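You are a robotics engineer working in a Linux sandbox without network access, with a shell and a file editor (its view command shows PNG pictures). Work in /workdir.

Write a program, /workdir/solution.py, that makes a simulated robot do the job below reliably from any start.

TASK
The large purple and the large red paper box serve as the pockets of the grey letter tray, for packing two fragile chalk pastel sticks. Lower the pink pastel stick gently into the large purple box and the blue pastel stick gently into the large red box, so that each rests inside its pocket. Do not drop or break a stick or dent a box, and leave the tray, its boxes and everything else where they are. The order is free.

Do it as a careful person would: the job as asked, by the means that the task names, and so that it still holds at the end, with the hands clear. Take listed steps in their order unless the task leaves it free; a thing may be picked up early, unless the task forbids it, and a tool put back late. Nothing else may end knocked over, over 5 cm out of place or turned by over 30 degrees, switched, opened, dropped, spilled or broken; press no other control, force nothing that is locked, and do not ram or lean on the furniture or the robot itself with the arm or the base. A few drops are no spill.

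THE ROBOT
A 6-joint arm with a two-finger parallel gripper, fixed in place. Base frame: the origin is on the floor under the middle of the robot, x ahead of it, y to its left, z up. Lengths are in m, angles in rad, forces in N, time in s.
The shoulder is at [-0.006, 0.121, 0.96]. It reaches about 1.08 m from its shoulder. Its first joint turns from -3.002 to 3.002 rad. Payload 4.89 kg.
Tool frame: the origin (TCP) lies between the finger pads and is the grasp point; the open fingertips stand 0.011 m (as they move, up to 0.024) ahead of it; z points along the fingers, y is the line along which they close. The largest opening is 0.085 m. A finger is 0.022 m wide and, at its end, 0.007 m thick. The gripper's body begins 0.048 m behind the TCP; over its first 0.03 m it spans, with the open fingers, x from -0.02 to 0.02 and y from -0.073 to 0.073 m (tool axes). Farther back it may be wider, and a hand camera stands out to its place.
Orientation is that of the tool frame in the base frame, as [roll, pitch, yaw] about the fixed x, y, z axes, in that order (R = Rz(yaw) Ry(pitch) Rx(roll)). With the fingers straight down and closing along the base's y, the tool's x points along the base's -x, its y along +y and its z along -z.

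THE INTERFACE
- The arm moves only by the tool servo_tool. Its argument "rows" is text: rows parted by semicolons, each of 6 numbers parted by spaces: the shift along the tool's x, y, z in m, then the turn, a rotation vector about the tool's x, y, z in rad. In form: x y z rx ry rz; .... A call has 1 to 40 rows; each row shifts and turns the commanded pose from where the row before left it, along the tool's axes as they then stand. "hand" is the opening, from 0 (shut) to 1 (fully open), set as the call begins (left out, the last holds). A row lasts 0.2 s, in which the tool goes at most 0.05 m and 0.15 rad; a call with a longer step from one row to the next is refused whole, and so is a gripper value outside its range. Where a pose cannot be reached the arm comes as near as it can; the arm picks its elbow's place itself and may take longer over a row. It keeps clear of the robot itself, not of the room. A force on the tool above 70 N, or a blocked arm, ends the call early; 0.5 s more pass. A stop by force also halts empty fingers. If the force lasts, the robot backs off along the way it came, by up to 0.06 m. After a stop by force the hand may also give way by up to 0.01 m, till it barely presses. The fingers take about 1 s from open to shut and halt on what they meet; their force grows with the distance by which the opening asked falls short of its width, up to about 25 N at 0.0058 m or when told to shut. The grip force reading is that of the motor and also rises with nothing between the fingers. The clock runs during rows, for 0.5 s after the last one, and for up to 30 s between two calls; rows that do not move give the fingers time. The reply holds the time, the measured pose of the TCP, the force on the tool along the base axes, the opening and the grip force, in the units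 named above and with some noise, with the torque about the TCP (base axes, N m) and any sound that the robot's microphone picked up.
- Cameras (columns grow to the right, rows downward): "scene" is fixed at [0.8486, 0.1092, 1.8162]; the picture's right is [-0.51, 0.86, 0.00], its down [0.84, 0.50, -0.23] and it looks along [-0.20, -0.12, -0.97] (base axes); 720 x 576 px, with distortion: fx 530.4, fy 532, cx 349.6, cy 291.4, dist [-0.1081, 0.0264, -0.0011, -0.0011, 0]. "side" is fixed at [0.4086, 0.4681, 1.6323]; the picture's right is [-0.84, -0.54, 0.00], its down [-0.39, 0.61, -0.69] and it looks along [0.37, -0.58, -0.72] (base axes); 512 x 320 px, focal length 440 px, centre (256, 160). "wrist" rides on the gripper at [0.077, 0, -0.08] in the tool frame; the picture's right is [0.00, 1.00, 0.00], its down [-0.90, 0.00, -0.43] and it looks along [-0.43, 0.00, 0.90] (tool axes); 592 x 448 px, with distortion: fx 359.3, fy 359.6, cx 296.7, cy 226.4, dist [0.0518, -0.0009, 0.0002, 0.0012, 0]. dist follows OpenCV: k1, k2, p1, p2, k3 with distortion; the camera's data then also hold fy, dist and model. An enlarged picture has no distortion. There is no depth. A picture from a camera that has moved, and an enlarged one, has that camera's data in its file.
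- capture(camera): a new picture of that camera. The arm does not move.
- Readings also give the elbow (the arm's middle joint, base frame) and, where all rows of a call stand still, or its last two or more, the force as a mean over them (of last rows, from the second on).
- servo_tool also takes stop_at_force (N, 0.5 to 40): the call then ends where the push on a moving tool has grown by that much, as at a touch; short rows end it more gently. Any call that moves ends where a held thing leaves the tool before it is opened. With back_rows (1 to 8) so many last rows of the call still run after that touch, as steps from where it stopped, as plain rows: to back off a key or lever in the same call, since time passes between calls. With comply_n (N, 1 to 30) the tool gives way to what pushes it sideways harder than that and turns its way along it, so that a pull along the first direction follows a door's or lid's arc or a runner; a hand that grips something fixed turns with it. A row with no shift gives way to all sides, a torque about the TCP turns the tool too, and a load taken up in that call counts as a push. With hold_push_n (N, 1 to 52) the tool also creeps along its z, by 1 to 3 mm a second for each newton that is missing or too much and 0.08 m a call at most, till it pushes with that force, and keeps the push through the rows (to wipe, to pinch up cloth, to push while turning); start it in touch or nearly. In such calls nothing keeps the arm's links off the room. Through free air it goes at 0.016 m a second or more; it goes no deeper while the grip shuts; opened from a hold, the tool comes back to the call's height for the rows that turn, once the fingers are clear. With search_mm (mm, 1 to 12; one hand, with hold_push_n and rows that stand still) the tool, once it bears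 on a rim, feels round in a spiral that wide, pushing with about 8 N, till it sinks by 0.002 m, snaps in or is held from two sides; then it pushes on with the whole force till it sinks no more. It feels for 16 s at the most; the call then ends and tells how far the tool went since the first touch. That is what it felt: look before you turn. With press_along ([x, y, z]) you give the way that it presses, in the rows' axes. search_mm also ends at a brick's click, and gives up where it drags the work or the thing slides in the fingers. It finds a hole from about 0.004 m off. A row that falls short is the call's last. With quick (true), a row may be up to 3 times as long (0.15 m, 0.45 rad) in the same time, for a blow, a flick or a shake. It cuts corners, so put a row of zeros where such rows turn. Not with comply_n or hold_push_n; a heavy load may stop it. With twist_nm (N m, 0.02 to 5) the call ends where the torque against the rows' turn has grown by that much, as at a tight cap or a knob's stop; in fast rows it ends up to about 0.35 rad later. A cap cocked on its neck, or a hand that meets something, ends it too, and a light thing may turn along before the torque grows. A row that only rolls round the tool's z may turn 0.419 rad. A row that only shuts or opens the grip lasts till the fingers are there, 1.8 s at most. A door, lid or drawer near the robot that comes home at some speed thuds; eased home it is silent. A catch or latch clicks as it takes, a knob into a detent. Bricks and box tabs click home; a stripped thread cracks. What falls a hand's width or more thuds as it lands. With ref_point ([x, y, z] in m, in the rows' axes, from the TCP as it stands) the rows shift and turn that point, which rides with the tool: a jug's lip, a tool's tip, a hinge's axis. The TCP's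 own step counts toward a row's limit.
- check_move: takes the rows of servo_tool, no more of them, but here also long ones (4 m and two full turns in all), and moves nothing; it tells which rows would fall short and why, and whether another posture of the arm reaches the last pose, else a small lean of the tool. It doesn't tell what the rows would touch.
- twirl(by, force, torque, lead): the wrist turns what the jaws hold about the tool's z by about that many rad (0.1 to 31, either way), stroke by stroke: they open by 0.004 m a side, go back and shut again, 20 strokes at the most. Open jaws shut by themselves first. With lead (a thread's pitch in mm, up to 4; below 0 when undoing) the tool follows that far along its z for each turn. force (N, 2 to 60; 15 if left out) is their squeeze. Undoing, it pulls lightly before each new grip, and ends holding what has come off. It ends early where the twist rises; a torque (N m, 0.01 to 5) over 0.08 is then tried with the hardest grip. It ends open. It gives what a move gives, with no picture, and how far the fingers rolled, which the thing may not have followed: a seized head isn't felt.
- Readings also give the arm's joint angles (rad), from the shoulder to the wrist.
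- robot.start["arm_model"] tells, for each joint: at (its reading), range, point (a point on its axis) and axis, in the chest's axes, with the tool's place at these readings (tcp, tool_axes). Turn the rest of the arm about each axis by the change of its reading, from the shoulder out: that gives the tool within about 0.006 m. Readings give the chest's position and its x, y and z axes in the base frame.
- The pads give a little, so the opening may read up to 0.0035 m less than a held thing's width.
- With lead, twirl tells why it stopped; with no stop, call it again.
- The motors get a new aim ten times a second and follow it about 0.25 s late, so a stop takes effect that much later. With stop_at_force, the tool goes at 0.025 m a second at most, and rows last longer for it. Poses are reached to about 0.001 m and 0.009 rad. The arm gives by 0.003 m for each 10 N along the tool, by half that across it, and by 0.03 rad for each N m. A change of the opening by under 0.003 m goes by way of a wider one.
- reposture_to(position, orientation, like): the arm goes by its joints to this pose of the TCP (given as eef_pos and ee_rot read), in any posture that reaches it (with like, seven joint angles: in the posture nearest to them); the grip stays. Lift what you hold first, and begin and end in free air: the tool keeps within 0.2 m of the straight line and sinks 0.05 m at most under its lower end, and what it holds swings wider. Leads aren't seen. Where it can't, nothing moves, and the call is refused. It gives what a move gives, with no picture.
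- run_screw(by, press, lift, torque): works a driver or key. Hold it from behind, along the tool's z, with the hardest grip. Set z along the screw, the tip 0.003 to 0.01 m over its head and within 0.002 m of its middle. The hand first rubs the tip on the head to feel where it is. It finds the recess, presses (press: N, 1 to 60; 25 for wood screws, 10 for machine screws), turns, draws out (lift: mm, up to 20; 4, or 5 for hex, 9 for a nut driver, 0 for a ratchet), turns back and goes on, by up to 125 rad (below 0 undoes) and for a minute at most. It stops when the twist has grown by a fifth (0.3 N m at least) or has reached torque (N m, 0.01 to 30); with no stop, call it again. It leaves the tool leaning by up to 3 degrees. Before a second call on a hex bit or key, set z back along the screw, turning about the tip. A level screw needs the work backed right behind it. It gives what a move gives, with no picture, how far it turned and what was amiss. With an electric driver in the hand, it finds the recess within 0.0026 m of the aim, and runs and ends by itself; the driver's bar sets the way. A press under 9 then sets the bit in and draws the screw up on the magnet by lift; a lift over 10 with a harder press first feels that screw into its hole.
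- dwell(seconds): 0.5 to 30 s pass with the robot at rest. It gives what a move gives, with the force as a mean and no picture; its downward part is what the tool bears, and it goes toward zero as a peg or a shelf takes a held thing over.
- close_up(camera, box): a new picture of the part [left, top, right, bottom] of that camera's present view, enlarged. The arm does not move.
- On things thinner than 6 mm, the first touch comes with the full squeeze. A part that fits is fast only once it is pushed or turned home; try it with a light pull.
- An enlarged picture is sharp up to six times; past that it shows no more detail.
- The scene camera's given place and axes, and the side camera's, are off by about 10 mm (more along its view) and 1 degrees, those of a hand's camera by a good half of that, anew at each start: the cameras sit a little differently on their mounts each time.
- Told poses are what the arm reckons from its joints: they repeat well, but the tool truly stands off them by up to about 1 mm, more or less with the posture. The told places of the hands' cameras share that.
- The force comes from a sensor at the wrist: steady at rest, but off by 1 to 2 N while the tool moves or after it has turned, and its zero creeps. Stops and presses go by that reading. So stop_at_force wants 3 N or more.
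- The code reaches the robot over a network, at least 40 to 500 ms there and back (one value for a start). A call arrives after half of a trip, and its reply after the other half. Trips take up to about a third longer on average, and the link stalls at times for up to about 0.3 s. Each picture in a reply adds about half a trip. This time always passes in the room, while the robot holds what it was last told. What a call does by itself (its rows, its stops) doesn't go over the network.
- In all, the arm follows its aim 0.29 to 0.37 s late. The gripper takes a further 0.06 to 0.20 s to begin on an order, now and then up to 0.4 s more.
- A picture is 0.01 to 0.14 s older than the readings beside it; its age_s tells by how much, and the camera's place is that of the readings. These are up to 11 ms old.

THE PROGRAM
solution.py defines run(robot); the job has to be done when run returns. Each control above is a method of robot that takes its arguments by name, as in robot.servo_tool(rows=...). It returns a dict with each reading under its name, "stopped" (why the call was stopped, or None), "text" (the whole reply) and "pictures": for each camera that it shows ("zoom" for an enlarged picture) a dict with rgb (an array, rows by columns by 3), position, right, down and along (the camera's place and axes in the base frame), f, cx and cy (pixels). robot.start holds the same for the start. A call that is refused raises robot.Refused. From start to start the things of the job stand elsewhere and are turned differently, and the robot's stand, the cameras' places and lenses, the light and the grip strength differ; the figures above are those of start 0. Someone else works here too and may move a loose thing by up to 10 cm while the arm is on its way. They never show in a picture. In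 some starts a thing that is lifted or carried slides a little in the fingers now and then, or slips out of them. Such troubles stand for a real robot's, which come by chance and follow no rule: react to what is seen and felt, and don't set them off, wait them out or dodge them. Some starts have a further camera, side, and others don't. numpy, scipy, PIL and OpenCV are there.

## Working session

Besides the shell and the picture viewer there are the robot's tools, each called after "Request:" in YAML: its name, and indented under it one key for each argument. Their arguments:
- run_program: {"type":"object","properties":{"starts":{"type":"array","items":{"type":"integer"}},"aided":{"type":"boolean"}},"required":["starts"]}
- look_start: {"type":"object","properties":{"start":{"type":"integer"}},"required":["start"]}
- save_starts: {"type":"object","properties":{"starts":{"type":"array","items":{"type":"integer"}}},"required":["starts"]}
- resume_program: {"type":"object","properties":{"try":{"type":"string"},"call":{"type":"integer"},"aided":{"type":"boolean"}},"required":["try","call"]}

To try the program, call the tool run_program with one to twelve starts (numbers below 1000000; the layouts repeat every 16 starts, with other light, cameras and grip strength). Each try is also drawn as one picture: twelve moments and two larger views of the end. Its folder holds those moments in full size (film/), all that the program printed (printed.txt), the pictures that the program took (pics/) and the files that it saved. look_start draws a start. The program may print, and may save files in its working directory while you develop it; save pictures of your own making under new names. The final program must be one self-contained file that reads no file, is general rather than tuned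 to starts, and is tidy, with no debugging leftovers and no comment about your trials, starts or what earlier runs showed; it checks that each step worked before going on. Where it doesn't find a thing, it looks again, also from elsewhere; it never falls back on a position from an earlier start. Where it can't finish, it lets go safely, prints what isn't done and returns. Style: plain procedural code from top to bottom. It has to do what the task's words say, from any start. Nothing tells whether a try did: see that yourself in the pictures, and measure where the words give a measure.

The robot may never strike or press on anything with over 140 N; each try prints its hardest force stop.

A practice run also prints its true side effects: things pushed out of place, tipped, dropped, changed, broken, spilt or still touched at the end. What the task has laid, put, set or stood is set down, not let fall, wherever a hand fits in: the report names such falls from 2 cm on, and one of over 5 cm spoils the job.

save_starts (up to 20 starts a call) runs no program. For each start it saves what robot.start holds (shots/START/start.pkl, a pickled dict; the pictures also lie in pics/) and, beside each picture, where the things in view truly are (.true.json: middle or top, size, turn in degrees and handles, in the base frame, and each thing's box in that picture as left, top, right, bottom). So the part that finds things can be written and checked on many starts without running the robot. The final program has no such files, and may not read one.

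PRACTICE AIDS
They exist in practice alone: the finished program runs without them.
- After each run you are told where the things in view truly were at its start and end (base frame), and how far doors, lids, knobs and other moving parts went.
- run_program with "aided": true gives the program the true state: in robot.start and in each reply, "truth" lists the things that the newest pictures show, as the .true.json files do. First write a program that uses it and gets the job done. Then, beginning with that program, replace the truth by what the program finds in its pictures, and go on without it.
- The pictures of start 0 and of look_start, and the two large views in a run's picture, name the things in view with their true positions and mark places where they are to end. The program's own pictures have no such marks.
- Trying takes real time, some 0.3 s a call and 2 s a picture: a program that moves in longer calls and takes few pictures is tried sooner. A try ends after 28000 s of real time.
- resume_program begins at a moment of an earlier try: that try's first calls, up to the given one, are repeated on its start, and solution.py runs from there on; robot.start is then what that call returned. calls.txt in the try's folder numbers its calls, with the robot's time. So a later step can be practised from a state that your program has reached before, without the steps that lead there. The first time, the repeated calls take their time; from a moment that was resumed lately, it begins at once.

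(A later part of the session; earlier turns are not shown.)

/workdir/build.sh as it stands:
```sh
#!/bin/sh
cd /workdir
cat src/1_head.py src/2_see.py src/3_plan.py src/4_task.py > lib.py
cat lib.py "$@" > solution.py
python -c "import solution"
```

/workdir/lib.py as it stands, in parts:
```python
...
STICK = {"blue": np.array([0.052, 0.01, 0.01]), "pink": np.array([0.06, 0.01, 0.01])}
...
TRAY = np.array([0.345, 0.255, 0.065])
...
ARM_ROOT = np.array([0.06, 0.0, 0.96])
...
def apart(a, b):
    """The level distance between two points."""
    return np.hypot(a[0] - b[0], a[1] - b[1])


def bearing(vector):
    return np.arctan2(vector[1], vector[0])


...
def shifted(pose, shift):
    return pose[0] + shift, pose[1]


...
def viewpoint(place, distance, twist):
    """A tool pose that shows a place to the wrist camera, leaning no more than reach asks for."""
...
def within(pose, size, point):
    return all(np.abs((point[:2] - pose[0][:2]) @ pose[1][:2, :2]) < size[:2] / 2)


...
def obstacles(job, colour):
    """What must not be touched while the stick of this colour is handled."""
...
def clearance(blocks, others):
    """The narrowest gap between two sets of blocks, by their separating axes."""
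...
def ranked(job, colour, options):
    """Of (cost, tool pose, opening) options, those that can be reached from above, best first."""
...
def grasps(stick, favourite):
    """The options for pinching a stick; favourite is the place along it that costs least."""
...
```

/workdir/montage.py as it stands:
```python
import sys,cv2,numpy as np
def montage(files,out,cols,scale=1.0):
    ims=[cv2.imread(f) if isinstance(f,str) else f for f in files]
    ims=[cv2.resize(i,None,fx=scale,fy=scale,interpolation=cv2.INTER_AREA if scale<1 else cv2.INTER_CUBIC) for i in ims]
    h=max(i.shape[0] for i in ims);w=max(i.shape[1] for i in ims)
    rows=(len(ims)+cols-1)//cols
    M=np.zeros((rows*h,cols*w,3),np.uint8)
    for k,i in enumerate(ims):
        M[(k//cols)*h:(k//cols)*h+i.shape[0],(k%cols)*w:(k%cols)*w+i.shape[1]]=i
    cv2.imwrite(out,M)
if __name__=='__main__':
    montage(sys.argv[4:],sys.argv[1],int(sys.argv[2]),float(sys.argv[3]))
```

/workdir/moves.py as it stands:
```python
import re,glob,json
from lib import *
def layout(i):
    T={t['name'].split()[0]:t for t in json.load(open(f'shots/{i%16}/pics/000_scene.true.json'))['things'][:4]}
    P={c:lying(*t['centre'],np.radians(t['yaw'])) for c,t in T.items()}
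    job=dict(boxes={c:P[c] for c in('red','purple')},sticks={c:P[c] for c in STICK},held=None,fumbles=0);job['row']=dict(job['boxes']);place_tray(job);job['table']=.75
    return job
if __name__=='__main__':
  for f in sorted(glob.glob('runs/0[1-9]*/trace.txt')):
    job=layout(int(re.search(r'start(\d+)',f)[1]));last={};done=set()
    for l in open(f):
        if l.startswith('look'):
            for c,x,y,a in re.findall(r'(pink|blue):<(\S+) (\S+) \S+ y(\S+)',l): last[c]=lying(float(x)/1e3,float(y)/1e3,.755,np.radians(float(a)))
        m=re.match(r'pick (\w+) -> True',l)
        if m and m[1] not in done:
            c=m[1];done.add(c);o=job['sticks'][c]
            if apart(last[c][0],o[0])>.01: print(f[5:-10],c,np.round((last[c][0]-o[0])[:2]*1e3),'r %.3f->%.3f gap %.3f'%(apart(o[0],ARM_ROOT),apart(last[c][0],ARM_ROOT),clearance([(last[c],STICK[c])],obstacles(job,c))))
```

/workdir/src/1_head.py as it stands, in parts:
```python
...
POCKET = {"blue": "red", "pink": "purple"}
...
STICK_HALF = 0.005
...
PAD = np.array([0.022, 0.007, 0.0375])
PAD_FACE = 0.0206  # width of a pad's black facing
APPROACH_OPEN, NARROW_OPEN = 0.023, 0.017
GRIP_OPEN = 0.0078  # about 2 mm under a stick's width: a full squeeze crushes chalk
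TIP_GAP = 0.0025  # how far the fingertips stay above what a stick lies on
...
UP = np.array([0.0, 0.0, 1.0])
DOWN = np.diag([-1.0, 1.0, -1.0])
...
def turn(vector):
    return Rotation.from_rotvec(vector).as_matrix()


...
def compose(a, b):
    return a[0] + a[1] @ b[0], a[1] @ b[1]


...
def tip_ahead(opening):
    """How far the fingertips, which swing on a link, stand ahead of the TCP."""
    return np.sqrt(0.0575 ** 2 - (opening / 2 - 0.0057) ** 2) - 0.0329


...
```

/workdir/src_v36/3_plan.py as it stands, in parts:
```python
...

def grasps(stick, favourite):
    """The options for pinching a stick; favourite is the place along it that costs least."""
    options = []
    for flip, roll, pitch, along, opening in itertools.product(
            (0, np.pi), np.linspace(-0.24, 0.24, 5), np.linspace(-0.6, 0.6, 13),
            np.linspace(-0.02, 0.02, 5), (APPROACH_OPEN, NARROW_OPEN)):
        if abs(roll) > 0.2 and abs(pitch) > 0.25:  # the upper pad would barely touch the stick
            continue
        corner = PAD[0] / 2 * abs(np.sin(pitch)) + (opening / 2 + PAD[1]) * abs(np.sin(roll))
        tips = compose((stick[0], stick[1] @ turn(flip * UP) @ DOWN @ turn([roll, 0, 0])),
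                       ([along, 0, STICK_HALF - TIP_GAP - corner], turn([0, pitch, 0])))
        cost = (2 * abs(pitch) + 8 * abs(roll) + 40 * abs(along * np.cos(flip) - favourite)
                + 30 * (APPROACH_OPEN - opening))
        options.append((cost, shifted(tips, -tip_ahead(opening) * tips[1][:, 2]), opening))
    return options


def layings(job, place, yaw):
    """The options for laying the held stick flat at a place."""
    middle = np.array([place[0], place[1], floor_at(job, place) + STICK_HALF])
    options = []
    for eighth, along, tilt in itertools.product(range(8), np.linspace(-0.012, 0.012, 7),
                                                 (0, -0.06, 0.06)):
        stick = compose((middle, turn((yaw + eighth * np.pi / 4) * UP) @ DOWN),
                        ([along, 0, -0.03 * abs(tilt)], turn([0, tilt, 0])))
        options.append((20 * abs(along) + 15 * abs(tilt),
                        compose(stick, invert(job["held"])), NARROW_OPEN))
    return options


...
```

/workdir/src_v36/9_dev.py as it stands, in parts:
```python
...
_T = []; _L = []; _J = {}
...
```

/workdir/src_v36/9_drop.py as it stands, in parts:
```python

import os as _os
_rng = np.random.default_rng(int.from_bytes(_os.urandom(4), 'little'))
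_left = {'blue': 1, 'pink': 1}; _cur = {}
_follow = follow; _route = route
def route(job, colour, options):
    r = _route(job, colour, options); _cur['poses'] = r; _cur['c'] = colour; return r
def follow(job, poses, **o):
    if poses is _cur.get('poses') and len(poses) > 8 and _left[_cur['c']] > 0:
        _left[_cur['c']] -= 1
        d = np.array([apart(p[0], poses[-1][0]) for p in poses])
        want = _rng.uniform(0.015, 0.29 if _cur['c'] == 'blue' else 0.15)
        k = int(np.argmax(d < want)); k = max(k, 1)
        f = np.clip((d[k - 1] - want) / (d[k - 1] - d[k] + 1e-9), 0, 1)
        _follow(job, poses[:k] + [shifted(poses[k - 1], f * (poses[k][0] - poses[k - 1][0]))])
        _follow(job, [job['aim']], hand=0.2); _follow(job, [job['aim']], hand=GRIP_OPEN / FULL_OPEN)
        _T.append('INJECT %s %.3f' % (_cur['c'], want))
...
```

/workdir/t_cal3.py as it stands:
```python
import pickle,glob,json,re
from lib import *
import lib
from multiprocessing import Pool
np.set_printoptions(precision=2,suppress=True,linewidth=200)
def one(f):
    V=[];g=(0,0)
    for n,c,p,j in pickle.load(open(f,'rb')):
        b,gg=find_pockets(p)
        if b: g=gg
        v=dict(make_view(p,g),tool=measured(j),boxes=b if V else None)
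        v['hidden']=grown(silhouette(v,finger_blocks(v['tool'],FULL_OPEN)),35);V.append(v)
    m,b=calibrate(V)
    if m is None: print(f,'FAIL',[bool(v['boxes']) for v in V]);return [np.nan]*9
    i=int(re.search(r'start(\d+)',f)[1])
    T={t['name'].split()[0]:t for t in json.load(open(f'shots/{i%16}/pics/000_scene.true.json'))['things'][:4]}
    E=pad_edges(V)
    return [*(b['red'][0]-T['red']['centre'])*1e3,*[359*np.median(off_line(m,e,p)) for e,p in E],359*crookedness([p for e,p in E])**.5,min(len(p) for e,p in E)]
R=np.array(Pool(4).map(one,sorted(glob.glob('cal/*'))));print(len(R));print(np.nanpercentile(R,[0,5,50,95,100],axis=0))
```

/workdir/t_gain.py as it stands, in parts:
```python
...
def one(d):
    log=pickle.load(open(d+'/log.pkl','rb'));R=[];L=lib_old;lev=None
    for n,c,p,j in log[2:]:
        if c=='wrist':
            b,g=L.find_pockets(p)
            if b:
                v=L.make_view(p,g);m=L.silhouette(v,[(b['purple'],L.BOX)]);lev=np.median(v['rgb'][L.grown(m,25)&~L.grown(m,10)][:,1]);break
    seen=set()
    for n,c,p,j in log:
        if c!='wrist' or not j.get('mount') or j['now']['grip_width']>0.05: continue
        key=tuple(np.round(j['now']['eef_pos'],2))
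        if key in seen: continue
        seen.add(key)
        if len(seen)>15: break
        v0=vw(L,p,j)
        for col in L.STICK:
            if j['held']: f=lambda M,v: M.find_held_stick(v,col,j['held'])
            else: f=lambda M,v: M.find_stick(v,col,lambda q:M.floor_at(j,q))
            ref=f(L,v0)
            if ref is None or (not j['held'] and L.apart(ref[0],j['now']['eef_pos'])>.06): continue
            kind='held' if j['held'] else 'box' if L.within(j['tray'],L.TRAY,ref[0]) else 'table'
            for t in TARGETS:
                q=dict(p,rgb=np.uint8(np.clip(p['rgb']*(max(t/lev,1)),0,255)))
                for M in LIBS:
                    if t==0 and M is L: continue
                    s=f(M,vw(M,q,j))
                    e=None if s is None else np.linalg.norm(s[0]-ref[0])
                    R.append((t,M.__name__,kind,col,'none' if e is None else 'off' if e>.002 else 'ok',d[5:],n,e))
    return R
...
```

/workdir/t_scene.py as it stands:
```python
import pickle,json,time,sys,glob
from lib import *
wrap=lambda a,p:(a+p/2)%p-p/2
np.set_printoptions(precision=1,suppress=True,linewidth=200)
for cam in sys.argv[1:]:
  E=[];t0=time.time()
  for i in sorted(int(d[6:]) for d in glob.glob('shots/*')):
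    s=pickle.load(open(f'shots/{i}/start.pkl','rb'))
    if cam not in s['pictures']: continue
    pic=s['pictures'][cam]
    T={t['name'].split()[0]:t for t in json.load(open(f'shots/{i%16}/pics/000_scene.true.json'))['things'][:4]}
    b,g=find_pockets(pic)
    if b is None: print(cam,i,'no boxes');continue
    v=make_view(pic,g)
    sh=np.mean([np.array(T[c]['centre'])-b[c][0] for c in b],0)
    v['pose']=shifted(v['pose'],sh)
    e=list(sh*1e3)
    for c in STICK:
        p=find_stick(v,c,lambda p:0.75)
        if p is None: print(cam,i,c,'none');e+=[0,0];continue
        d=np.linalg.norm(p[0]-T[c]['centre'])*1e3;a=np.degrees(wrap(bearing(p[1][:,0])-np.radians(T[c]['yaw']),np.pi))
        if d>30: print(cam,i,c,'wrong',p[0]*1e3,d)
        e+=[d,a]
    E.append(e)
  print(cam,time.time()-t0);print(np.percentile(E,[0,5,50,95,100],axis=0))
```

View /workdir/view/m.png

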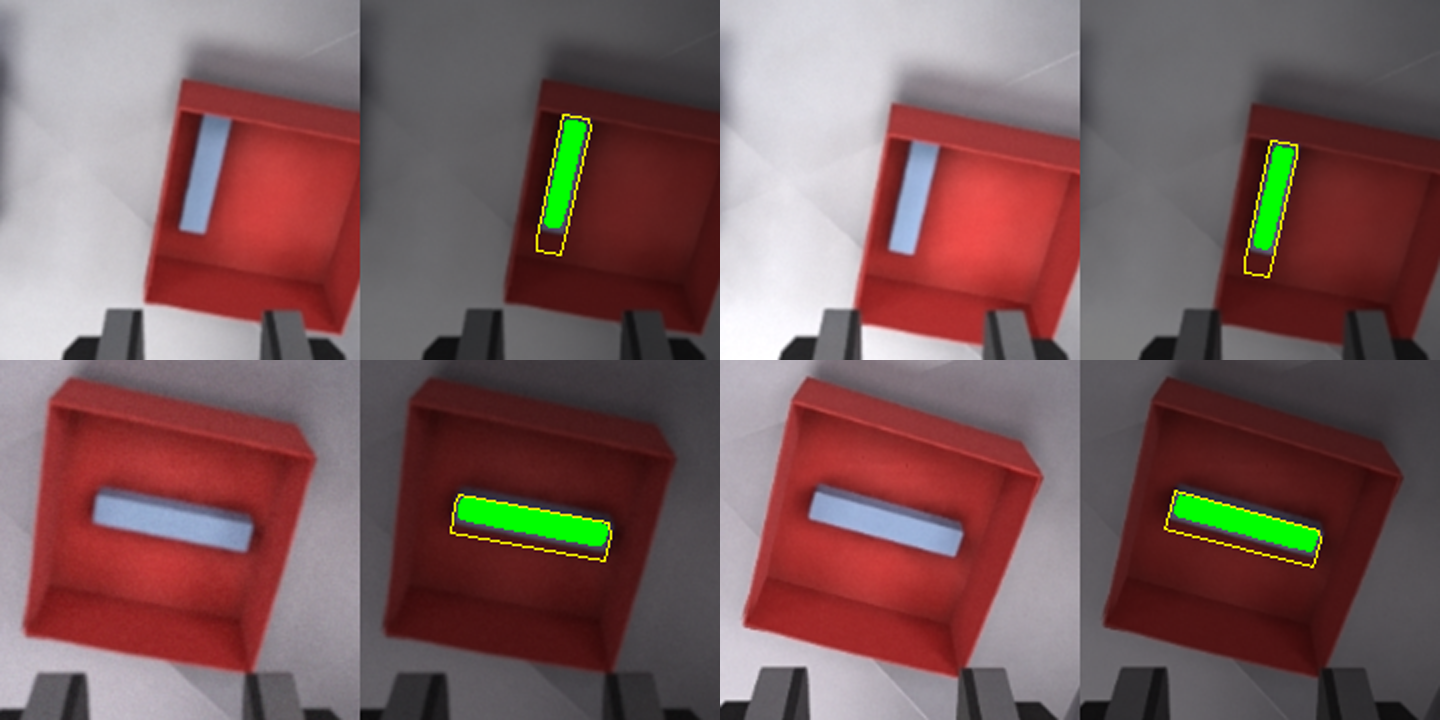

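```bash
cd /workdir && export OMP_NUM_THREADS=1 OPENBLAS_NUM_THREADS=1; sed -i 's/(max(t\/lev,1))/(1 if t==0 else max(t\/lev,1) if t>150 else t\/lev)/' t_gain.py; python t_gain.py '(0,100,190,205,220)' new 'runs/011*' 'runs/012*' 'runs/013*'
for g in 0.7 1.15 1.3; do echo gain $g
sed "s/^        b,gg=find_pockets(p)/        p=dict(p,rgb=np.uint8(np.clip(p['rgb']*$g,0,255)));b,gg=find_pockets(p)/; s/\[0,5,50,95,100\]/[0,100]/" t_cal3.py > tmp1.py; python -u tmp1.py
sed "s/^    pic=s\['pictures'\]\[cam\]/    pic=s['pictures'][cam];pic=dict(pic,rgb=np.uint8(np.clip(pic['rgb']*$g,0,255)))/; s/;print(np.percentile.*//" t_scene.py > tmp2.py; python -u tmp2.py scene | tr '\n' ';'; echo; done
```

```text
0 lib box blue 27/0/1 | box pink 22/0/0 | held blue 52/0/0 | held pink 41/0/0 | table blue 119/0/0 | table pink 108/0/0
100 lib box blue 27/0/1 | box pink 22/0/0 | held blue 52/0/0 | held pink 41/0/0 | table blue 119/0/0 | table pink 108/0/0
190 lib box blue 27/0/1 | box pink 22/0/0 | held blue 52/0/0 | held pink 41/0/0 | table blue 119/0/0 | table pink 108/0/0
205 lib box blue 26/0/2 | box pink 22/0/0 | held blue 52/0/0 | held pink 41/0/0 | table blue 118/0/1 | table pink 106/0/2
220 lib box blue 21/0/7 | box pink 19/0/3 | held blue 51/1/0 | held pink 40/1/0 | table blue 116/0/3 | table pink 102/1/5
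gain 0.7
cal/011_start106.pkl FAIL [False, True, True, False]
34
[[-1.   -1.29 -1.06 -0.27 -0.17 -0.32 -0.13  0.13 25.  ]
 [ 1.1   1.29  2.01  0.21  0.15  0.37  0.11  0.53 26.  ]]
scene 15.07674264907837;
gain 1.15
cal/011_start106.pkl FAIL [False, True, True, False]
34
[[-0.97 -1.34 -1.08 -0.28 -0.17 -0.35 -0.13  0.13 25.  ]
 [ 1.05  1.24  2.05  0.22  0.15  0.38  0.09  0.52 26.  ]]
scene 16.244595527648926;
gain 1.3
cal/011_start106.pkl FAIL [False, True, True, False]
34
[[-0.97 -1.35 -1.09 -0.28 -0.16 -0.37 -0.15  0.15 25.  ]
 [ 1.06  1.22  2.06  0.26  0.14  0.36  0.08  0.51 26.  ]]
scene 30 pink none;scene 46 pink none;scene 58 pink none;scene 78 pink none;scene 16.237839698791504;
```

```bash
cd /workdir && ./build.sh && awk 'length>100' solution.py; diff solution_v36.py solution.py; md5sum solution.py
```

```text
26c26
< COLOUR = {"pink": (0.21, 0.095, 0.115), "blue": (-0.235, 0.155, 0.125),
---
> COLOUR = {"pink": (0.21, 0.095, 0.115), "blue": (-0.225, 0.145, 0.13),
27a28
> GREY, GREY_SPREAD = (0.0, 0.0), 0.055
123c124,128
< def make_view(picture, grey=(0.0, 0.0)):
---
> def channels(hue):
>     return np.float32([hue[0], 0, hue[1]]).reshape(3, 1, 1)
> 
> 
> def make_view(picture, grey=GREY):
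125c130
<     log = np.log(cv2.GaussianBlur(rgb, (0, 0), 0.8) + 8)
---
>     smooth = cv2.GaussianBlur(rgb, (0, 0), 0.8).transpose(2, 0, 1).copy()
127,128c132
<     return {"rgb": rgb,
<             "hue": log[..., ::2] - log[..., 1:2] - np.float32(grey),
---
>     return {"rgb": rgb, "log": np.log(smooth + 8) - channels(grey), "clipped": smooth > 248,
184a189,195
> def off_hue(view, hue, glare=0.15):
>     """How far each pixel is from a hue, if its clipped channels may be brighter by up to glare."""
>     levels = view["log"] - channels(hue)
>     red, green, blue = np.minimum(levels + np.float32(glare) * view["clipped"], levels.max(axis=0))
>     return np.hypot(red - green, blue - green)
> 
> 
187,188c198,200
<     a, b, spread = COLOUR[colour]
<     mask = np.hypot(view["hue"][..., 0] - a, view["hue"][..., 1] - b) < spread
---
>     *hue, spread = COLOUR[colour]
>     off = off_hue(view, hue)
>     mask = (off < spread) & (off_hue(view, GREY, glare=1.0) > GREY_SPREAD + off / 2)
202c214,215
<     return np.median(view["hue"][grown(patch, 12) & ~grown(patch, 4)], axis=0)
---
>     ring = view["log"][:, grown(patch, 12) & ~grown(patch, 4)]
>     return np.median(ring[::2] - ring[1], axis=1)
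291c304
<         if likeness(view, red, red_box) < 0.8:
---
>         if likeness(view, red, red_box) < 0.8 or red_box[0][0][2] > ARM_ROOT[2]:
345c358
<         tint = np.percentile(np.linalg.norm(view["hue"][patch] - COLOUR[colour][:2], axis=1), 15)
---
>         tint = np.percentile(off_hue(view, COLOUR[colour][:2])[patch], 15)
983c996
<     job = {"robot": robot, "now": robot.start, "grey": (0.0, 0.0), "table": -np.inf,
---
>     job = {"robot": robot, "now": robot.start, "grey": GREY, "table": -np.inf,
5d1ce4e6a261a9d407a29cf417a46cd1  solution.py
```

Request:
run_program:
  starts: [32029,800000,800001,800002,800003,800004,800005,800006,800007,800008,800009,800010]

```text
start 32029: the program ran to its end; ended at 176 s after 70 calls; force stops 0; side effects: none; picture: runs/021_start32029/film.png
truly, at the start (base frame, m): pink pastel stick middle [0.711, -0.225, 0.755], turned 87.0 degrees; purple large paper box middle [0.84, 0.03, 0.772], turned -90.0 degrees; blue pastel stick middle [0.851, -0.213, 0.755], turned -174.0 degrees; red large paper box middle [0.84, 0.17, 0.772], turned -90.0 degrees
truly, at the end (base frame, m): pink pastel stick middle [0.839, 0.03, 0.76], turned 135.0 degrees; purple large paper box middle [0.84, 0.03, 0.772], turned -90.0 degrees; blue pastel stick middle [0.84, 0.17, 0.76], turned -135.0 degrees; red large paper box middle [0.84, 0.17, 0.772], turned -90.0 degrees
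Done: the blue stick lies in the red box.
Done: the pink stick lies in the purple box.

start 800000: the program ran to its end; ended at 177 s after 80 calls; force stops 0; side effects: none; picture: runs/021_start800000/film.png
truly, at the start (base frame, m): pink pastel stick middle [0.785, -0.14, 0.755], turned 0.0 degrees; purple large paper box middle [0.89, 0.03, 0.772], turned -90.0 degrees; blue pastel stick middle [0.809, -0.399, 0.755], turned 142.0 degrees; red large paper box middle [0.89, 0.17, 0.772], turned -90.0 degrees
truly, at the end (base frame, m): pink pastel stick middle [0.89, 0.029, 0.76], turned 45.0 degrees; purple large paper box middle [0.89, 0.03, 0.772], turned -90.0 degrees; blue pastel stick middle [0.889, 0.17, 0.76], turned 180.0 degrees; red large paper box middle [0.889, 0.17, 0.772], turned -90.0 degrees
Done: the blue stick lies in the red box.
Done: the pink stick lies in the purple box.

start 800001: the program ran to its end; ended at 247 s after 112 calls; force stops 0; side effects: none; picture: runs/021_start800001/film.png
truly, at the start (base frame, m): pink pastel stick middle [0.889, -0.241, 0.755], turned -121.0 degrees; purple large paper box middle [0.94, 0.03, 0.772], turned -90.0 degrees; blue pastel stick middle [0.959, -0.154, 0.755], turned 37.0 degrees; red large paper box middle [0.94, 0.17, 0.772], turned -90.0 degrees
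truly, at the end (base frame, m): pink pastel stick middle [0.939, 0.029, 0.76], turned -135.0 degrees; purple large paper box middle [0.94, 0.03, 0.772], turned -90.0 degrees; blue pastel stick middle [0.94, 0.17, 0.76], turned 45.0 degrees; red large paper box middle [0.94, 0.17, 0.772], turned -90.0 degrees
Done: the blue stick lies in the red box.
Done: the pink stick lies in the purple box.

start 800002: the program ran to its end; ended at 162 s after 75 calls; force stops 0; side effects: none; picture: runs/021_start800002/film.png
truly, at the start (base frame, m): pink pastel stick middle [0.835, -0.38, 0.755], turned -63.0 degrees; purple large paper box middle [0.84, -0.02, 0.772], turned -90.0 degrees; blue pastel stick middle [0.852, -0.449, 0.755], turned 166.0 degrees; red large paper box middle [0.84, 0.12, 0.772], turned -90.0 degrees; letter tray middle [0.84, 0.05, 0.782], turned 0.0 degrees
truly, at the end (base frame, m): pink pastel stick middle [0.839, -0.02, 0.76], turned -45.0 degrees; purple large paper box middle [0.84, -0.02, 0.772], turned -90.0 degrees; blue pastel stick middle [0.84, 0.12, 0.76], turned -180.0 degrees; red large paper box middle [0.84, 0.12, 0.772], turned -90.0 degrees; letter tray middle [0.84, 0.05, 0.782], turned 0.0 degrees
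Done: the blue stick lies in the red box.
Done: the pink stick lies in the purple box.

start 800003: the program ran to its end; ended at 165 s after 79 calls; force stops 0; side effects: none; picture: runs/021_start800003/film.png
truly, at the start (base frame, m): pink pastel stick middle [0.885, -0.227, 0.755], turned 45.0 degrees; purple large paper box middle [0.64, -0.02, 0.772], turned -90.0 degrees; blue pastel stick middle [0.778, -0.187, 0.755], turned -172.0 degrees; red large paper box middle [0.64, 0.12, 0.772], turned -90.0 degrees; letter tray middle [0.64, 0.05, 0.782], turned 0.0 degrees; pale green paper sheet middle [0.87, 0.0, 0.751], its own corners [[0.798, 0.078, 0.752], [0.792, -0.072, 0.754], [0.941, -0.078, 0.75], [0.948, 0.072, 0.75]], 100% lying open; blue paper box middle [0.866, 0.233, 0.763], turned -64.0 degrees; pale yellow paper box middle [0.902, 0.231, 0.788], turned -65.0 degrees; pale teal paper box middle [1.011, 0.062, 0.788], turned -48.0 degrees; neon yellow paper box middle [0.945, 0.212, 0.763], turned -62.0 degrees
truly, at the end (base frame, m): pink pastel stick middle [0.639, -0.021, 0.76], turned 45.0 degrees; purple large paper box middle [0.64, -0.02, 0.772], turned -90.0 degrees; blue pastel stick middle [0.64, 0.12, 0.76], turned -135.0 degrees; red large paper box middle [0.64, 0.12, 0.772], turned -90.0 degrees; letter tray middle [0.64, 0.05, 0.782], turned 0.0 degrees; pale green paper sheet middle [0.87, 0.0, 0.751], its own corners [[0.798, 0.078, 0.752], [0.792, -0.072, 0.754], [0.941, -0.078, 0.75], [0.948, 0.072, 0.75]], 100% lying open; blue paper box middle [0.866, 0.233, 0.763], turned -64.0 degrees; pale yellow paper box middle [0.902, 0.231, 0.788], turned -65.0 degrees; pale teal paper box middle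 [1.011, 0.062, 0.788], turned -48.0 degrees; neon yellow paper box middle [0.945, 0.212, 0.763], turned -62.0 degrees
Done: the blue stick lies in the red box.
Done: the pink stick lies in the purple box.

start 800004: the program ran to its end; ended at 167 s after 76 calls; force stops 0; side effects: none; picture: runs/021_start800004/film.png
truly, at the start (base frame, m): pink pastel stick middle [0.863, -0.407, 0.755], turned -30.0 degrees; purple large paper box middle [0.89, -0.02, 0.772], turned -90.0 degrees; blue pastel stick middle [0.79, -0.285, 0.755], turned -98.0 degrees; red large paper box middle [0.89, 0.12, 0.772], turned -90.0 degrees
truly, at the end (base frame, m): pink pastel stick middle [0.889, -0.019, 0.76], turned -45.0 degrees; purple large paper box middle [0.89, -0.02, 0.772], turned -90.0 degrees; blue pastel stick middle [0.891, 0.121, 0.76], turned -90.0 degrees; red large paper box middle [0.89, 0.12, 0.772], turned -90.0 degrees
Done: the blue stick lies in the red box.
Done: the pink stick lies in the purple box.

start 800005: the program ran to its end; ended at 179 s after 72 calls; force stops 0; side effects: none; picture: runs/021_start800005/film.png
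truly, at the start (base frame, m): pink pastel stick middle [0.929, -0.249, 0.755], turned 150.0 degrees; purple large paper box middle [0.89, 0.03, 0.772], turned -90.0 degrees; blue pastel stick middle [0.815, -0.154, 0.755], turned 141.0 degrees; red large paper box middle [0.89, 0.17, 0.772], turned -90.0 degrees
truly, at the end (base frame, m): pink pastel stick middle [0.889, 0.031, 0.76], turned 135.0 degrees; purple large paper box middle [0.89, 0.03, 0.772], turned -90.0 degrees; blue pastel stick middle [0.89, 0.17, 0.76], turned 180.0 degrees; red large paper box middle [0.89, 0.17, 0.772], turned -90.0 degrees
Done: the blue stick lies in the red box.
Done: the pink stick lies in the purple box.

start 800006: the program ran to its end; ended at 173 s after 73 calls; force stops 0; side effects: none; picture: runs/021_start800006/film.png
truly, at the start (base frame, m): pink pastel stick middle [0.706, 0.576, 0.755], turned -124.0 degrees; purple large paper box middle [0.396, 0.58, 0.772], turned -45.0 degrees; blue pastel stick middle [0.618, 0.472, 0.755], turned 130.0 degrees; red large paper box middle [0.297, 0.679, 0.772], turned -45.0 degrees; letter tray middle [0.346, 0.629, 0.782], turned 45.0 degrees
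truly, at the end (base frame, m): pink pastel stick middle [0.396, 0.578, 0.76], turned -90.0 degrees; purple large paper box middle [0.396, 0.58, 0.772], turned -45.0 degrees; blue pastel stick middle [0.297, 0.679, 0.76], turned -179.0 degrees; red large paper box middle [0.297, 0.679, 0.772], turned -45.0 degrees; letter tray middle [0.346, 0.629, 0.782], turned 45.0 degrees
truly, parts that move: ink pad lid turns from 0 (shut) to 180 (open) degrees: 180 at the start, 180 to 180 on the way, 180 at the end
Done: the blue stick lies in the red box.
Done: the pink stick lies in the purple box.

start 800007: the program ran to its end; ended at 195 s after 77 calls; force stops 0; side effects: none; picture: runs/021_start800007/film.png
truly, at the start (base frame, m): pink pastel stick middle [0.86, -0.244, 0.755], turned -58.0 degrees; purple large paper box middle [0.94, -0.02, 0.772], turned -90.0 degrees; blue pastel stick middle [0.851, -0.313, 0.755], turned 88.0 degrees; red large paper box middle [0.94, 0.12, 0.772], turned -90.0 degrees
truly, at the end (base frame, m): pink pastel stick middle [0.939, -0.02, 0.76], turned -45.0 degrees; purple large paper box middle [0.94, -0.02, 0.772], turned -90.0 degrees; blue pastel stick middle [0.939, 0.121, 0.76], turned 135.0 degrees; red large paper box middle [0.94, 0.12, 0.772], turned -90.0 degrees
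Done: the blue stick lies in the red box.
Done: the pink stick lies in the purple box.

start 800008: the program ran to its end; ended at 171 s after 75 calls; force stops 0; side effects: none; picture: runs/021_start800008/film.png
truly, at the start (base frame, m): pink pastel stick middle [0.754, 0.508, 0.755], turned 168.0 degrees; purple large paper box middle [0.467, 0.509, 0.772], turned -45.0 degrees; blue pastel stick middle [0.737, 0.438, 0.755], turned 0.0 degrees; red large paper box middle [0.368, 0.608, 0.772], turned -45.0 degrees
truly, at the end (base frame, m): pink pastel stick middle [0.467, 0.509, 0.76], turned 180.0 degrees; purple large paper box middle [0.467, 0.509, 0.772], turned -45.0 degrees; blue pastel stick middle [0.368, 0.609, 0.76], turned 45.0 degrees; red large paper box middle [0.368, 0.608, 0.772], turned -45.0 degrees
truly, parts that move: ink pad lid turns from 0 (shut) to 180 (open) degrees: 180 at the start, 180 to 180 on the way, 180 at the end
Done: the blue stick lies in the red box.
Done: the pink stick lies in the purple box.

start 800009: the program ran to its end; ended at 200 s after 78 calls; force stops 0; side effects: none; picture: runs/021_start800009/film.png
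truly, at the start (base frame, m): pink pastel stick middle [0.901, -0.353, 0.755], turned -68.0 degrees; purple large paper box middle [0.89, 0.08, 0.772], turned -90.0 degrees; blue pastel stick middle [0.879, -0.242, 0.755], turned -58.0 degrees; red large paper box middle [0.89, 0.22, 0.772], turned -90.0 degrees
truly, at the end (base frame, m): pink pastel stick middle [0.889, 0.081, 0.76], turned -45.0 degrees; purple large paper box middle [0.889, 0.08, 0.772], turned -90.0 degrees; blue pastel stick middle [0.89, 0.22, 0.76], turned -45.0 degrees; red large paper box middle [0.89, 0.22, 0.772], turned -90.0 degrees
Done: the blue stick lies in the red box.
Done: the pink stick lies in the purple box.

start 800010: the program ran to its end; ended at 159 s after 71 calls; force stops 0; side effects: none; picture: runs/021_start800010/film.png
truly, at the start (base frame, m): pink pastel stick middle [0.98, -0.218, 0.755], turned 40.0 degrees; purple large paper box middle [0.89, 0.03, 0.772], turned -90.0 degrees; blue pastel stick middle [0.817, -0.186, 0.755], turned -94.0 degrees; red large paper box middle [0.89, 0.17, 0.772], turned -90.0 degrees; letter tray middle [0.89, 0.1, 0.782], turned 0.0 degrees
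truly, at the end (base frame, m): pink pastel stick middle [0.889, 0.029, 0.76], turned 45.0 degrees; purple large paper box middle [0.89, 0.03, 0.772], turned -90.0 degrees; blue pastel stick middle [0.89, 0.171, 0.76], turned -45.0 degrees; red large paper box middle [0.89, 0.17, 0.772], turned -90.0 degrees; letter tray middle [0.89, 0.1, 0.782], turned 0.0 degrees
Done: the blue stick lies in the red box.
Done: the pink stick lies in the purple box.
```

```bash
cd /workdir && cat > allp.py <<'E'
import sys,glob,cv2,os
from montage import montage
ims=[]
for f in sorted(glob.glob(sys.argv[1]+'/pics/*.png')):
    if os.path.basename(f).startswith('000'): continue
    im=cv2.resize(cv2.imread(f),(250,190),interpolation=cv2.INTER_AREA);cv2.putText(im,os.path.basename(f)[:-4],(2,14),0,.5,(0,0,255),1);ims.append(im)
montage(ims,'view/m.png',7)
E
python allp.py runs/021_start800001; awk '{printf "%s:%s%s ", $1,$2,substr($4,1,1)}' runs/021_start800001/calls.txt
```

```text
1:1.5s 2:1.6c 3:1.9c 4:7.2s 5:7.3c 6:11.0s 7:11.1c 8:16.8s 9:16.9c 10:21.6s 11:21.7c 12:26.2s 13:29.1s 14:29.2c 15:32.0s 16:35.5s 17:35.6c 18:40.4s 19:40.5c 20:44.6s 21:47.5s 22:47.6c 23:49.9s 24:50.0c 25:51.6s 26:56.8s 27:58.5s 28:61.2s 29:61.3c 30:64.9s 31:72.5s 32:74.0s 33:75.5s 34:77.0s 35:78.5s 36:80.0s 37:81.6s 38:83.1s 39:84.8s 40:88.9s 41:91.4s 42:91.5c 43:91.8c 44:96.8s 45:96.9c 46:100.5s 47:100.7c 48:106.3s 49:106.4c 50:110.8s 51:111.1c 52:114.9s 53:117.8s 54:117.9c 55:120.2s 56:120.3c 57:122.1s 58:127.2s 59:129.1s 60:131.8s 61:131.9c 62:139.5s 63:139.6c 64:141.6s 65:148.9s 66:150.4s 67:151.9s 68:153.4s 69:154.9s 70:156.4s 71:157.9s 72:159.5s 73:161.1s 74:162.6s 75:164.3s 76:168.2s 77:170.9s 78:171.0c 79:175.3s 80:175.4c 81:180.7s 82:183.6s 83:183.7c 84:186.0s 85:186.1c 86:187.8s 87:192.9s 88:194.6s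 89:197.3s 90:197.4c 91:203.4s 92:203.5c 93:205.4s 94:212.7s 95:214.2s 96:215.9s 97:217.4s 98:218.9s 99:220.4s 100:221.9s 101:223.4s 102:224.9s 103:226.4s 104:228.2s 105:232.2s 106:235.3s 107:235.4c 108:238.0s 109:238.1c 110:240.9s 111:241.0c 112:246.6s 
```

View /workdir/view/m.png

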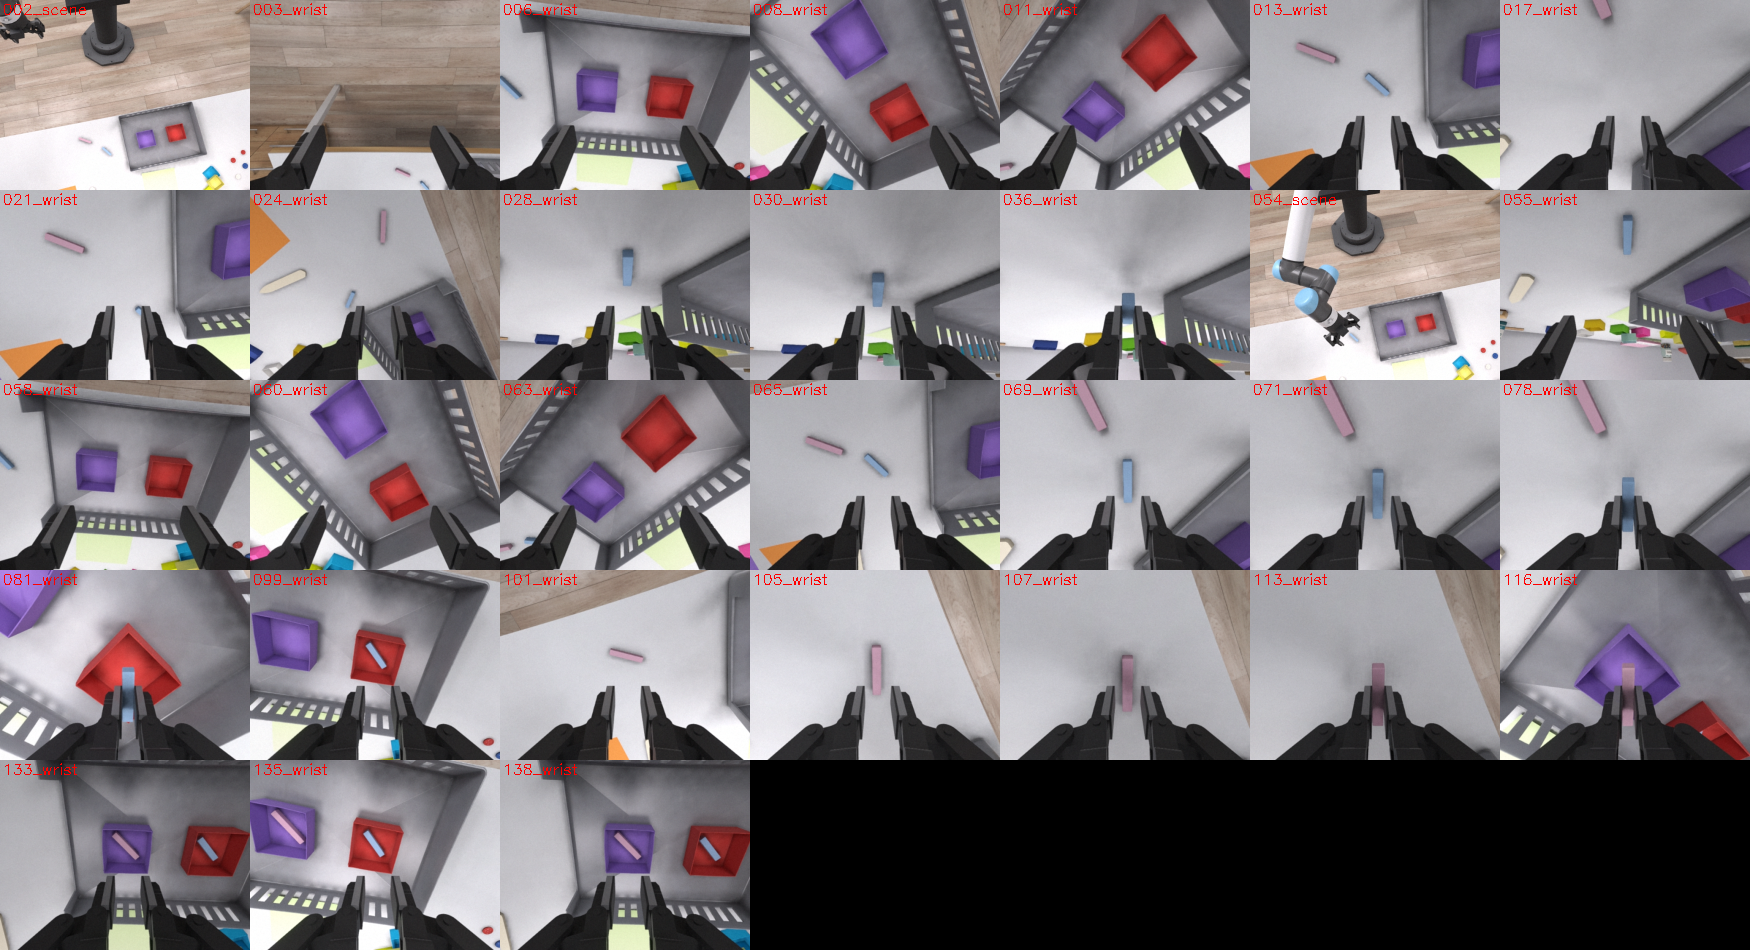

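```bash
cd /workdir && export OMP_NUM_THREADS=1 OPENBLAS_NUM_THREADS=1; cat > t_far.py <<'E'
from moves import *
from multiprocessing import Pool
def one(k):
    job=layout(k%16);c=['pink','blue'][k//16];o=job['sticks'][c];r0=apart(o[0],ARM_ROOT)
    if r0<0.84: return None
    out=[]
    for dist in(.07,.1):
      row=''
      for da in np.radians(np.arange(-75,76,15)):
        a=bearing(o[0]-ARM_ROOT)+da;s=shifted(o,dist*np.array([np.cos(a),np.sin(a),0]))
        if clearance([(s,STICK[c])],obstacles(job,c))<.02 or within(job['tray'],TRAY,s[0]): row+='-';continue
        job['sticks'][c]=s;job['aim']=viewpoint(s[0],.17,0)
        if job['aim'] is None: row+='V';continue
        R=ranked(job,c,grasps(s,0))
        row+='X' if not R else str(int(round(10*abs(np.arcsin(R[0][1][1][2,0]))))) if abs(R[0][1][1][2,1])<.05 else 'abcdefg'[int(round(10*abs(np.arcsin(R[0][1][1][2,0]))))] if abs(R[0][1][1][2,1])<.2 else 'R'
      out.append(row)
    return 'L%2d %s r%.3f rel%4.0f %s'%(k%16,c,r0,np.degrees(np.arctan(np.tan(bearing(o[1][:,0])-bearing(o[0]-ARM_ROOT)))),'  '.join(out))
print('\n'.join(x for x in Pool(2).map(one,range(32)) if x))
E
python t_far.py; python moves.py
```

```text
L 1 pink r0.863 rel  75 003aaaa3---  04aeRRec5--
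L 2 pink r0.863 rel -37 -----221100  ----3333210
L 3 pink r0.856 rel  60 00122221100  01344543210
L 4 pink r0.900 rel  -3 12233333221  12344444321
L 5 pink r0.904 rel -14 12233333221  22344444332
L 6 pink r0.866 rel  14 00112221100  01223332210
L 8 pink r0.860 rel -48 00112221100  01233443210
L 9 pink r0.912 rel -45 23345554432  24566f66543
L10 pink r0.945 rel  53 56fggggf654  6gXXXXXXg65
L11 pink r0.956 rel  33 45566665544  466ggggg654
L12 pink r0.910 rel  29 22334443322  23455554432
L14 pink r0.849 rel -61 00011211000  -0234443200
L 0 blue r0.849 rel -10 00011111000  00122222100
L 1 blue r0.912 rel  47 234455544--  34666666---
L 2 blue r0.910 rel  16 22333333321  23445554332
L 7 blue r0.851 rel -70 0001222100-  012456cb310
L 9 blue r0.854 rel -42 --011111100  ---23332210
L14 blue r0.854 rel   7 00111111100  0112222211-
L15 blue r0.923 rel -40 23445555432  34566666643
011_start106 blue [ -6. -98.] r 0.780->0.803 gap 0.134
012_start104 pink [-9. 62.] r 0.860->0.891 gap 0.091
012_start105 blue [ 44. -38.] r 0.854->0.907 gap 0.042
012_start109 pink [ 70. -52.] r 0.689->0.773 gap 0.041
012_start110 blue [50. 66.] r 0.854->0.933 gap 0.091
013_start115 blue [ 41. -38.] r 0.742->0.792 gap 0.025
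013_start3302 blue [-63. -69.] r 0.731->0.639 gap 0.116
014_start27 blue [ 82. -26.] r 0.786->0.871 gap 0.092
014_start28 pink [31. 79.] r 0.910->0.918 gap 0.138
015_start47 blue [ 60. -11.] r 0.923->0.982 gap 0.126
016_start59 blue [-85. -48.] r 0.786->0.715 gap 0.154
016_start65 pink [-60. -47.] r 0.863->0.821 gap 0.129
016_start66 blue [ -3. -53.] r 0.910->0.935 gap 0.086
016_start73 blue [ 13. -53.] r 0.854->0.883 gap 0.009
016_start75 blue [37. 59.] r 0.786->0.813 gap 0.047
```

```bash
cd /workdir && export OMP_NUM_THREADS=1 OPENBLAS_NUM_THREADS=1; cp solution.py solution_v2.py; rm -rf src_v2; cp -r src src_v2; python - <<'E'
p='src/3_plan.py';s=open(p).read()
a=s.index('def grasps');b=s.index('def layings')
s=s[:a]+'''def grasps(stick, favourite):
    """The options for pinching a stick; favourite is the place along it that costs least.

    Fingers that come down askew turn the stick into line as they close.
    """
    options = []
    for flip, roll, pitch, along, (opening, skew) in itertools.product(
            (0, np.pi), np.linspace(-0.24, 0.24, 5), np.linspace(-0.6, 0.6, 13),
            np.linspace(-0.02, 0.02, 5),
            ((APPROACH_OPEN, 0), (NARROW_OPEN, 0), (ASKEW_OPEN, -0.5), (ASKEW_OPEN, 0.5))):
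        if abs(roll) > 0.2 and abs(pitch) + abs(skew) > 0.25:  # the upper pad would barely touch
            continue
        corner = PAD[0] / 2 * abs(np.sin(pitch)) + (opening / 2 + PAD[1]) * abs(np.sin(roll))
        place = compose(stick, ([along, 0, 0], turn((flip + skew) * UP) @ DOWN @ turn([roll, 0, 0])))
        tips = compose(place, ([0, 0, STICK_HALF - TIP_GAP - corner], turn([0, pitch, 0])))
        cost = (2 * abs(pitch) + 8 * abs(roll) + 3 * abs(skew) + 40 * abs(along - favourite)
                + 30 * abs(opening - APPROACH_OPEN))
        options.append((cost, shifted(tips, -tip_ahead(opening) * tips[1][:, 2]), opening))
    return options


'''+s[b:]
s=s.replace('''        place = compose(stick, ([along, 0, 0], turn((flip + skew) * UP) @ DOWN @ turn([roll, 0, 0])))
        tips = compose(place,''','''        spot = compose(stick, ([along, 0, 0], turn((flip + skew) * UP) @ DOWN @ turn([roll, 0, 0])))
        tips = compose(spot,''')
open(p,'w').write(s)
p='src/1_head.py';s=open(p).read()
s=s.replace("APPROACH_OPEN, NARROW_OPEN = 0.023, 0.017","NARROW_OPEN, APPROACH_OPEN, ASKEW_OPEN = 0.017, 0.023, 0.03")
open(p,'w').write(s)
open('src/9_skew.py','w').write('''
import os as _os
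_rng = np.random.default_rng(int.from_bytes(_os.urandom(4), 'little'))
_grasps = grasps; _pick = pick; _want = {}; _cur = {}
for _c in POCKET: _want[_c] = (_rng.choice([0.0, 0.4, 0.5, 0.6, 0.6]), _rng.choice([0, 0, 0.12]))
def pick(job, colour):
    _cur['c'] = colour; r = _pick(job, colour)
    if colour in _want: _T.append('INJECT pitch %.2f roll %.2f %s' % (np.arcsin(job['aim'][1][2, 0]), np.arcsin(job['aim'][1][2, 1]), r)); del _want[colour]
    return r
def grasps(stick, fav):
    o = _grasps(stick, fav)
    if _cur['c'] not in _want: return o
    p, r = _want[_cur['c']]
    return [(c + 40 * abs(abs(np.arcsin(t[1][2, 0])) - p) + 60 * abs(abs(t[1][2, 1]) - r), t, w) for c, t, w in o if w == ASKEW_OPEN]
''')
E
./build.sh; awk 'length>100' solution.py; time python t_far.py | grep -E 'L 1 |L10|L11|L 7|X'; ./build.sh src/9_dev.py src/9_skew.py
```

```text
L 1 pink r0.863 rel  75 003aaaa3---  04aeRRec5--
L10 pink r0.945 rel  53 56fggggf654  6g666666g65
L11 pink r0.956 rel  33 45566665544  466ggggg654
L 1 blue r0.912 rel  47 234455544--  34666666---
L 7 blue r0.851 rel -70 0001222100-  012456cb310
real	1m46.611s
user	3m16.722s
sys	0m0.114s
```

Request:
run_program:
  starts: [10,26,43,50,60,68]
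  aided: true

```text
start 10: the program ran to its end; ended at 173 s after 74 calls; force stops 0; side effects: none; picture: runs/022_start10/film.png
truly, at the start (base frame, m): pink pastel stick middle [0.98, -0.218, 0.755], turned 40.0 degrees; purple large paper box middle [0.89, 0.03, 0.772], turned -90.0 degrees; blue pastel stick middle [0.817, -0.186, 0.755], turned -94.0 degrees; red large paper box middle [0.89, 0.17, 0.772], turned -90.0 degrees
truly, at the end (base frame, m): pink pastel stick middle [0.89, 0.03, 0.76], turned 89.0 degrees; purple large paper box middle [0.89, 0.03, 0.772], turned -90.0 degrees; blue pastel stick middle [0.889, 0.17, 0.76], turned -91.0 degrees; red large paper box middle [0.89, 0.171, 0.772], turned -90.0 degrees
truly, parts that move: ink pad lid turns from 0 (shut) to 180 (open) degrees: 180 at the start, 180 to 180 on the way, 180 at the end
Done: the blue stick lies in the red box.
Done: the pink stick lies in the purple box.

start 26: the program ran to its end; ended at 183 s after 77 calls; force stops 0; side effects: none; picture: runs/022_start26/film.png
truly, at the start (base frame, m): pink pastel stick middle [0.98, -0.218, 0.755], turned 40.0 degrees; purple large paper box middle [0.89, 0.03, 0.772], turned -90.0 degrees; blue pastel stick middle [0.817, -0.186, 0.755], turned -94.0 degrees; red large paper box middle [0.89, 0.17, 0.772], turned -90.0 degrees
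truly, at the end (base frame, m): pink pastel stick middle [0.889, 0.029, 0.76], turned 45.0 degrees; purple large paper box middle [0.89, 0.03, 0.772], turned -90.0 degrees; blue pastel stick middle [0.889, 0.174, 0.76], turned -91.0 degrees; red large paper box middle [0.89, 0.17, 0.772], turned -90.0 degrees
Done: the blue stick lies in the red box.
Done: the pink stick lies in the purple box.

start 43: the program ran to its end; ended at 188 s after 76 calls; force stops 0; side effects: none; picture: runs/022_start43/film.png
truly, at the start (base frame, m): pink pastel stick middle [1.014, -0.066, 0.755], turned -151.0 degrees; purple large paper box middle [0.84, 0.08, 0.772], turned -90.0 degrees; blue pastel stick middle [0.831, -0.152, 0.755], turned -127.0 degrees; red large paper box middle [0.84, 0.22, 0.772], turned -90.0 degrees
truly, at the end (base frame, m): pink pastel stick middle [0.839, 0.08, 0.76], turned -89.0 degrees; purple large paper box middle [0.84, 0.08, 0.772], turned -90.0 degrees; blue pastel stick middle [0.84, 0.219, 0.76], turned -90.0 degrees; red large paper box middle [0.84, 0.22, 0.772], turned -90.0 degrees
Done: the blue stick lies in the red box.
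Done: the pink stick lies in the purple box.

start 50: the program ran to its end; ended at 207 s after 75 calls; force stops 0; side effects: none; picture: runs/022_start50/film.png
truly, at the start (base frame, m): pink pastel stick middle [0.835, -0.38, 0.755], turned -63.0 degrees; purple large paper box middle [0.84, -0.02, 0.772], turned -90.0 degrees; blue pastel stick middle [0.852, -0.449, 0.755], turned 166.0 degrees; red large paper box middle [0.84, 0.12, 0.772], turned -90.0 degrees
truly, at the end (base frame, m): pink pastel stick middle [0.84, -0.02, 0.76], turned -89.0 degrees; purple large paper box middle [0.84, -0.02, 0.772], turned -90.0 degrees; blue pastel stick middle [0.84, 0.121, 0.76], turned -91.0 degrees; red large paper box middle [0.84, 0.119, 0.772], turned -90.0 degrees
truly, parts that move: ink pad lid turns from 0 (shut) to 180 (open) degrees: 180 at the start, 180 to 180 on the way, 180 at the end
Done: the blue stick lies in the red box.
Done: the pink stick lies in the purple box.

start 60: the program ran to its end; ended at 208 s after 83 calls; force stops 0; side effects: none; picture: runs/022_start60/film.png
truly, at the start (base frame, m): pink pastel stick middle [0.92, -0.297, 0.755], turned 10.0 degrees; purple large paper box middle [0.89, 0.03, 0.772], turned -90.0 degrees; blue pastel stick middle [0.798, -0.339, 0.755], turned -30.0 degrees; red large paper box middle [0.89, 0.17, 0.772], turned -90.0 degrees
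truly, at the end (base frame, m): pink pastel stick middle [0.89, 0.029, 0.76], turned 90.0 degrees; purple large paper box middle [0.89, 0.031, 0.772], turned -90.0 degrees; blue pastel stick middle [0.89, 0.169, 0.76], turned 89.0 degrees; red large paper box middle [0.89, 0.17, 0.772], turned -90.0 degrees
Done: the blue stick lies in the red box.
Done: the pink stick lies in the purple box.

start 68: the program ran to its end; ended at 175 s after 75 calls; force stops 0; side effects: none; picture: runs/022_start68/film.png
truly, at the start (base frame, m): pink pastel stick middle [0.863, -0.407, 0.755], turned -30.0 degrees; purple large paper box middle [0.89, -0.02, 0.772], turned -90.0 degrees; blue pastel stick middle [0.79, -0.285, 0.755], turned -98.0 degrees; red large paper box middle [0.89, 0.12, 0.772], turned -90.0 degrees
truly, at the end (base frame, m): pink pastel stick middle [0.89, -0.021, 0.76], turned 89.0 degrees; purple large paper box middle [0.89, -0.02, 0.772], turned -90.0 degrees; blue pastel stick middle [0.888, 0.121, 0.76], turned -45.0 degrees; red large paper box middle [0.89, 0.12, 0.772], turned -90.0 degrees
Done: the blue stick lies in the red box.
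Done: the pink stick lies in the purple box.
```

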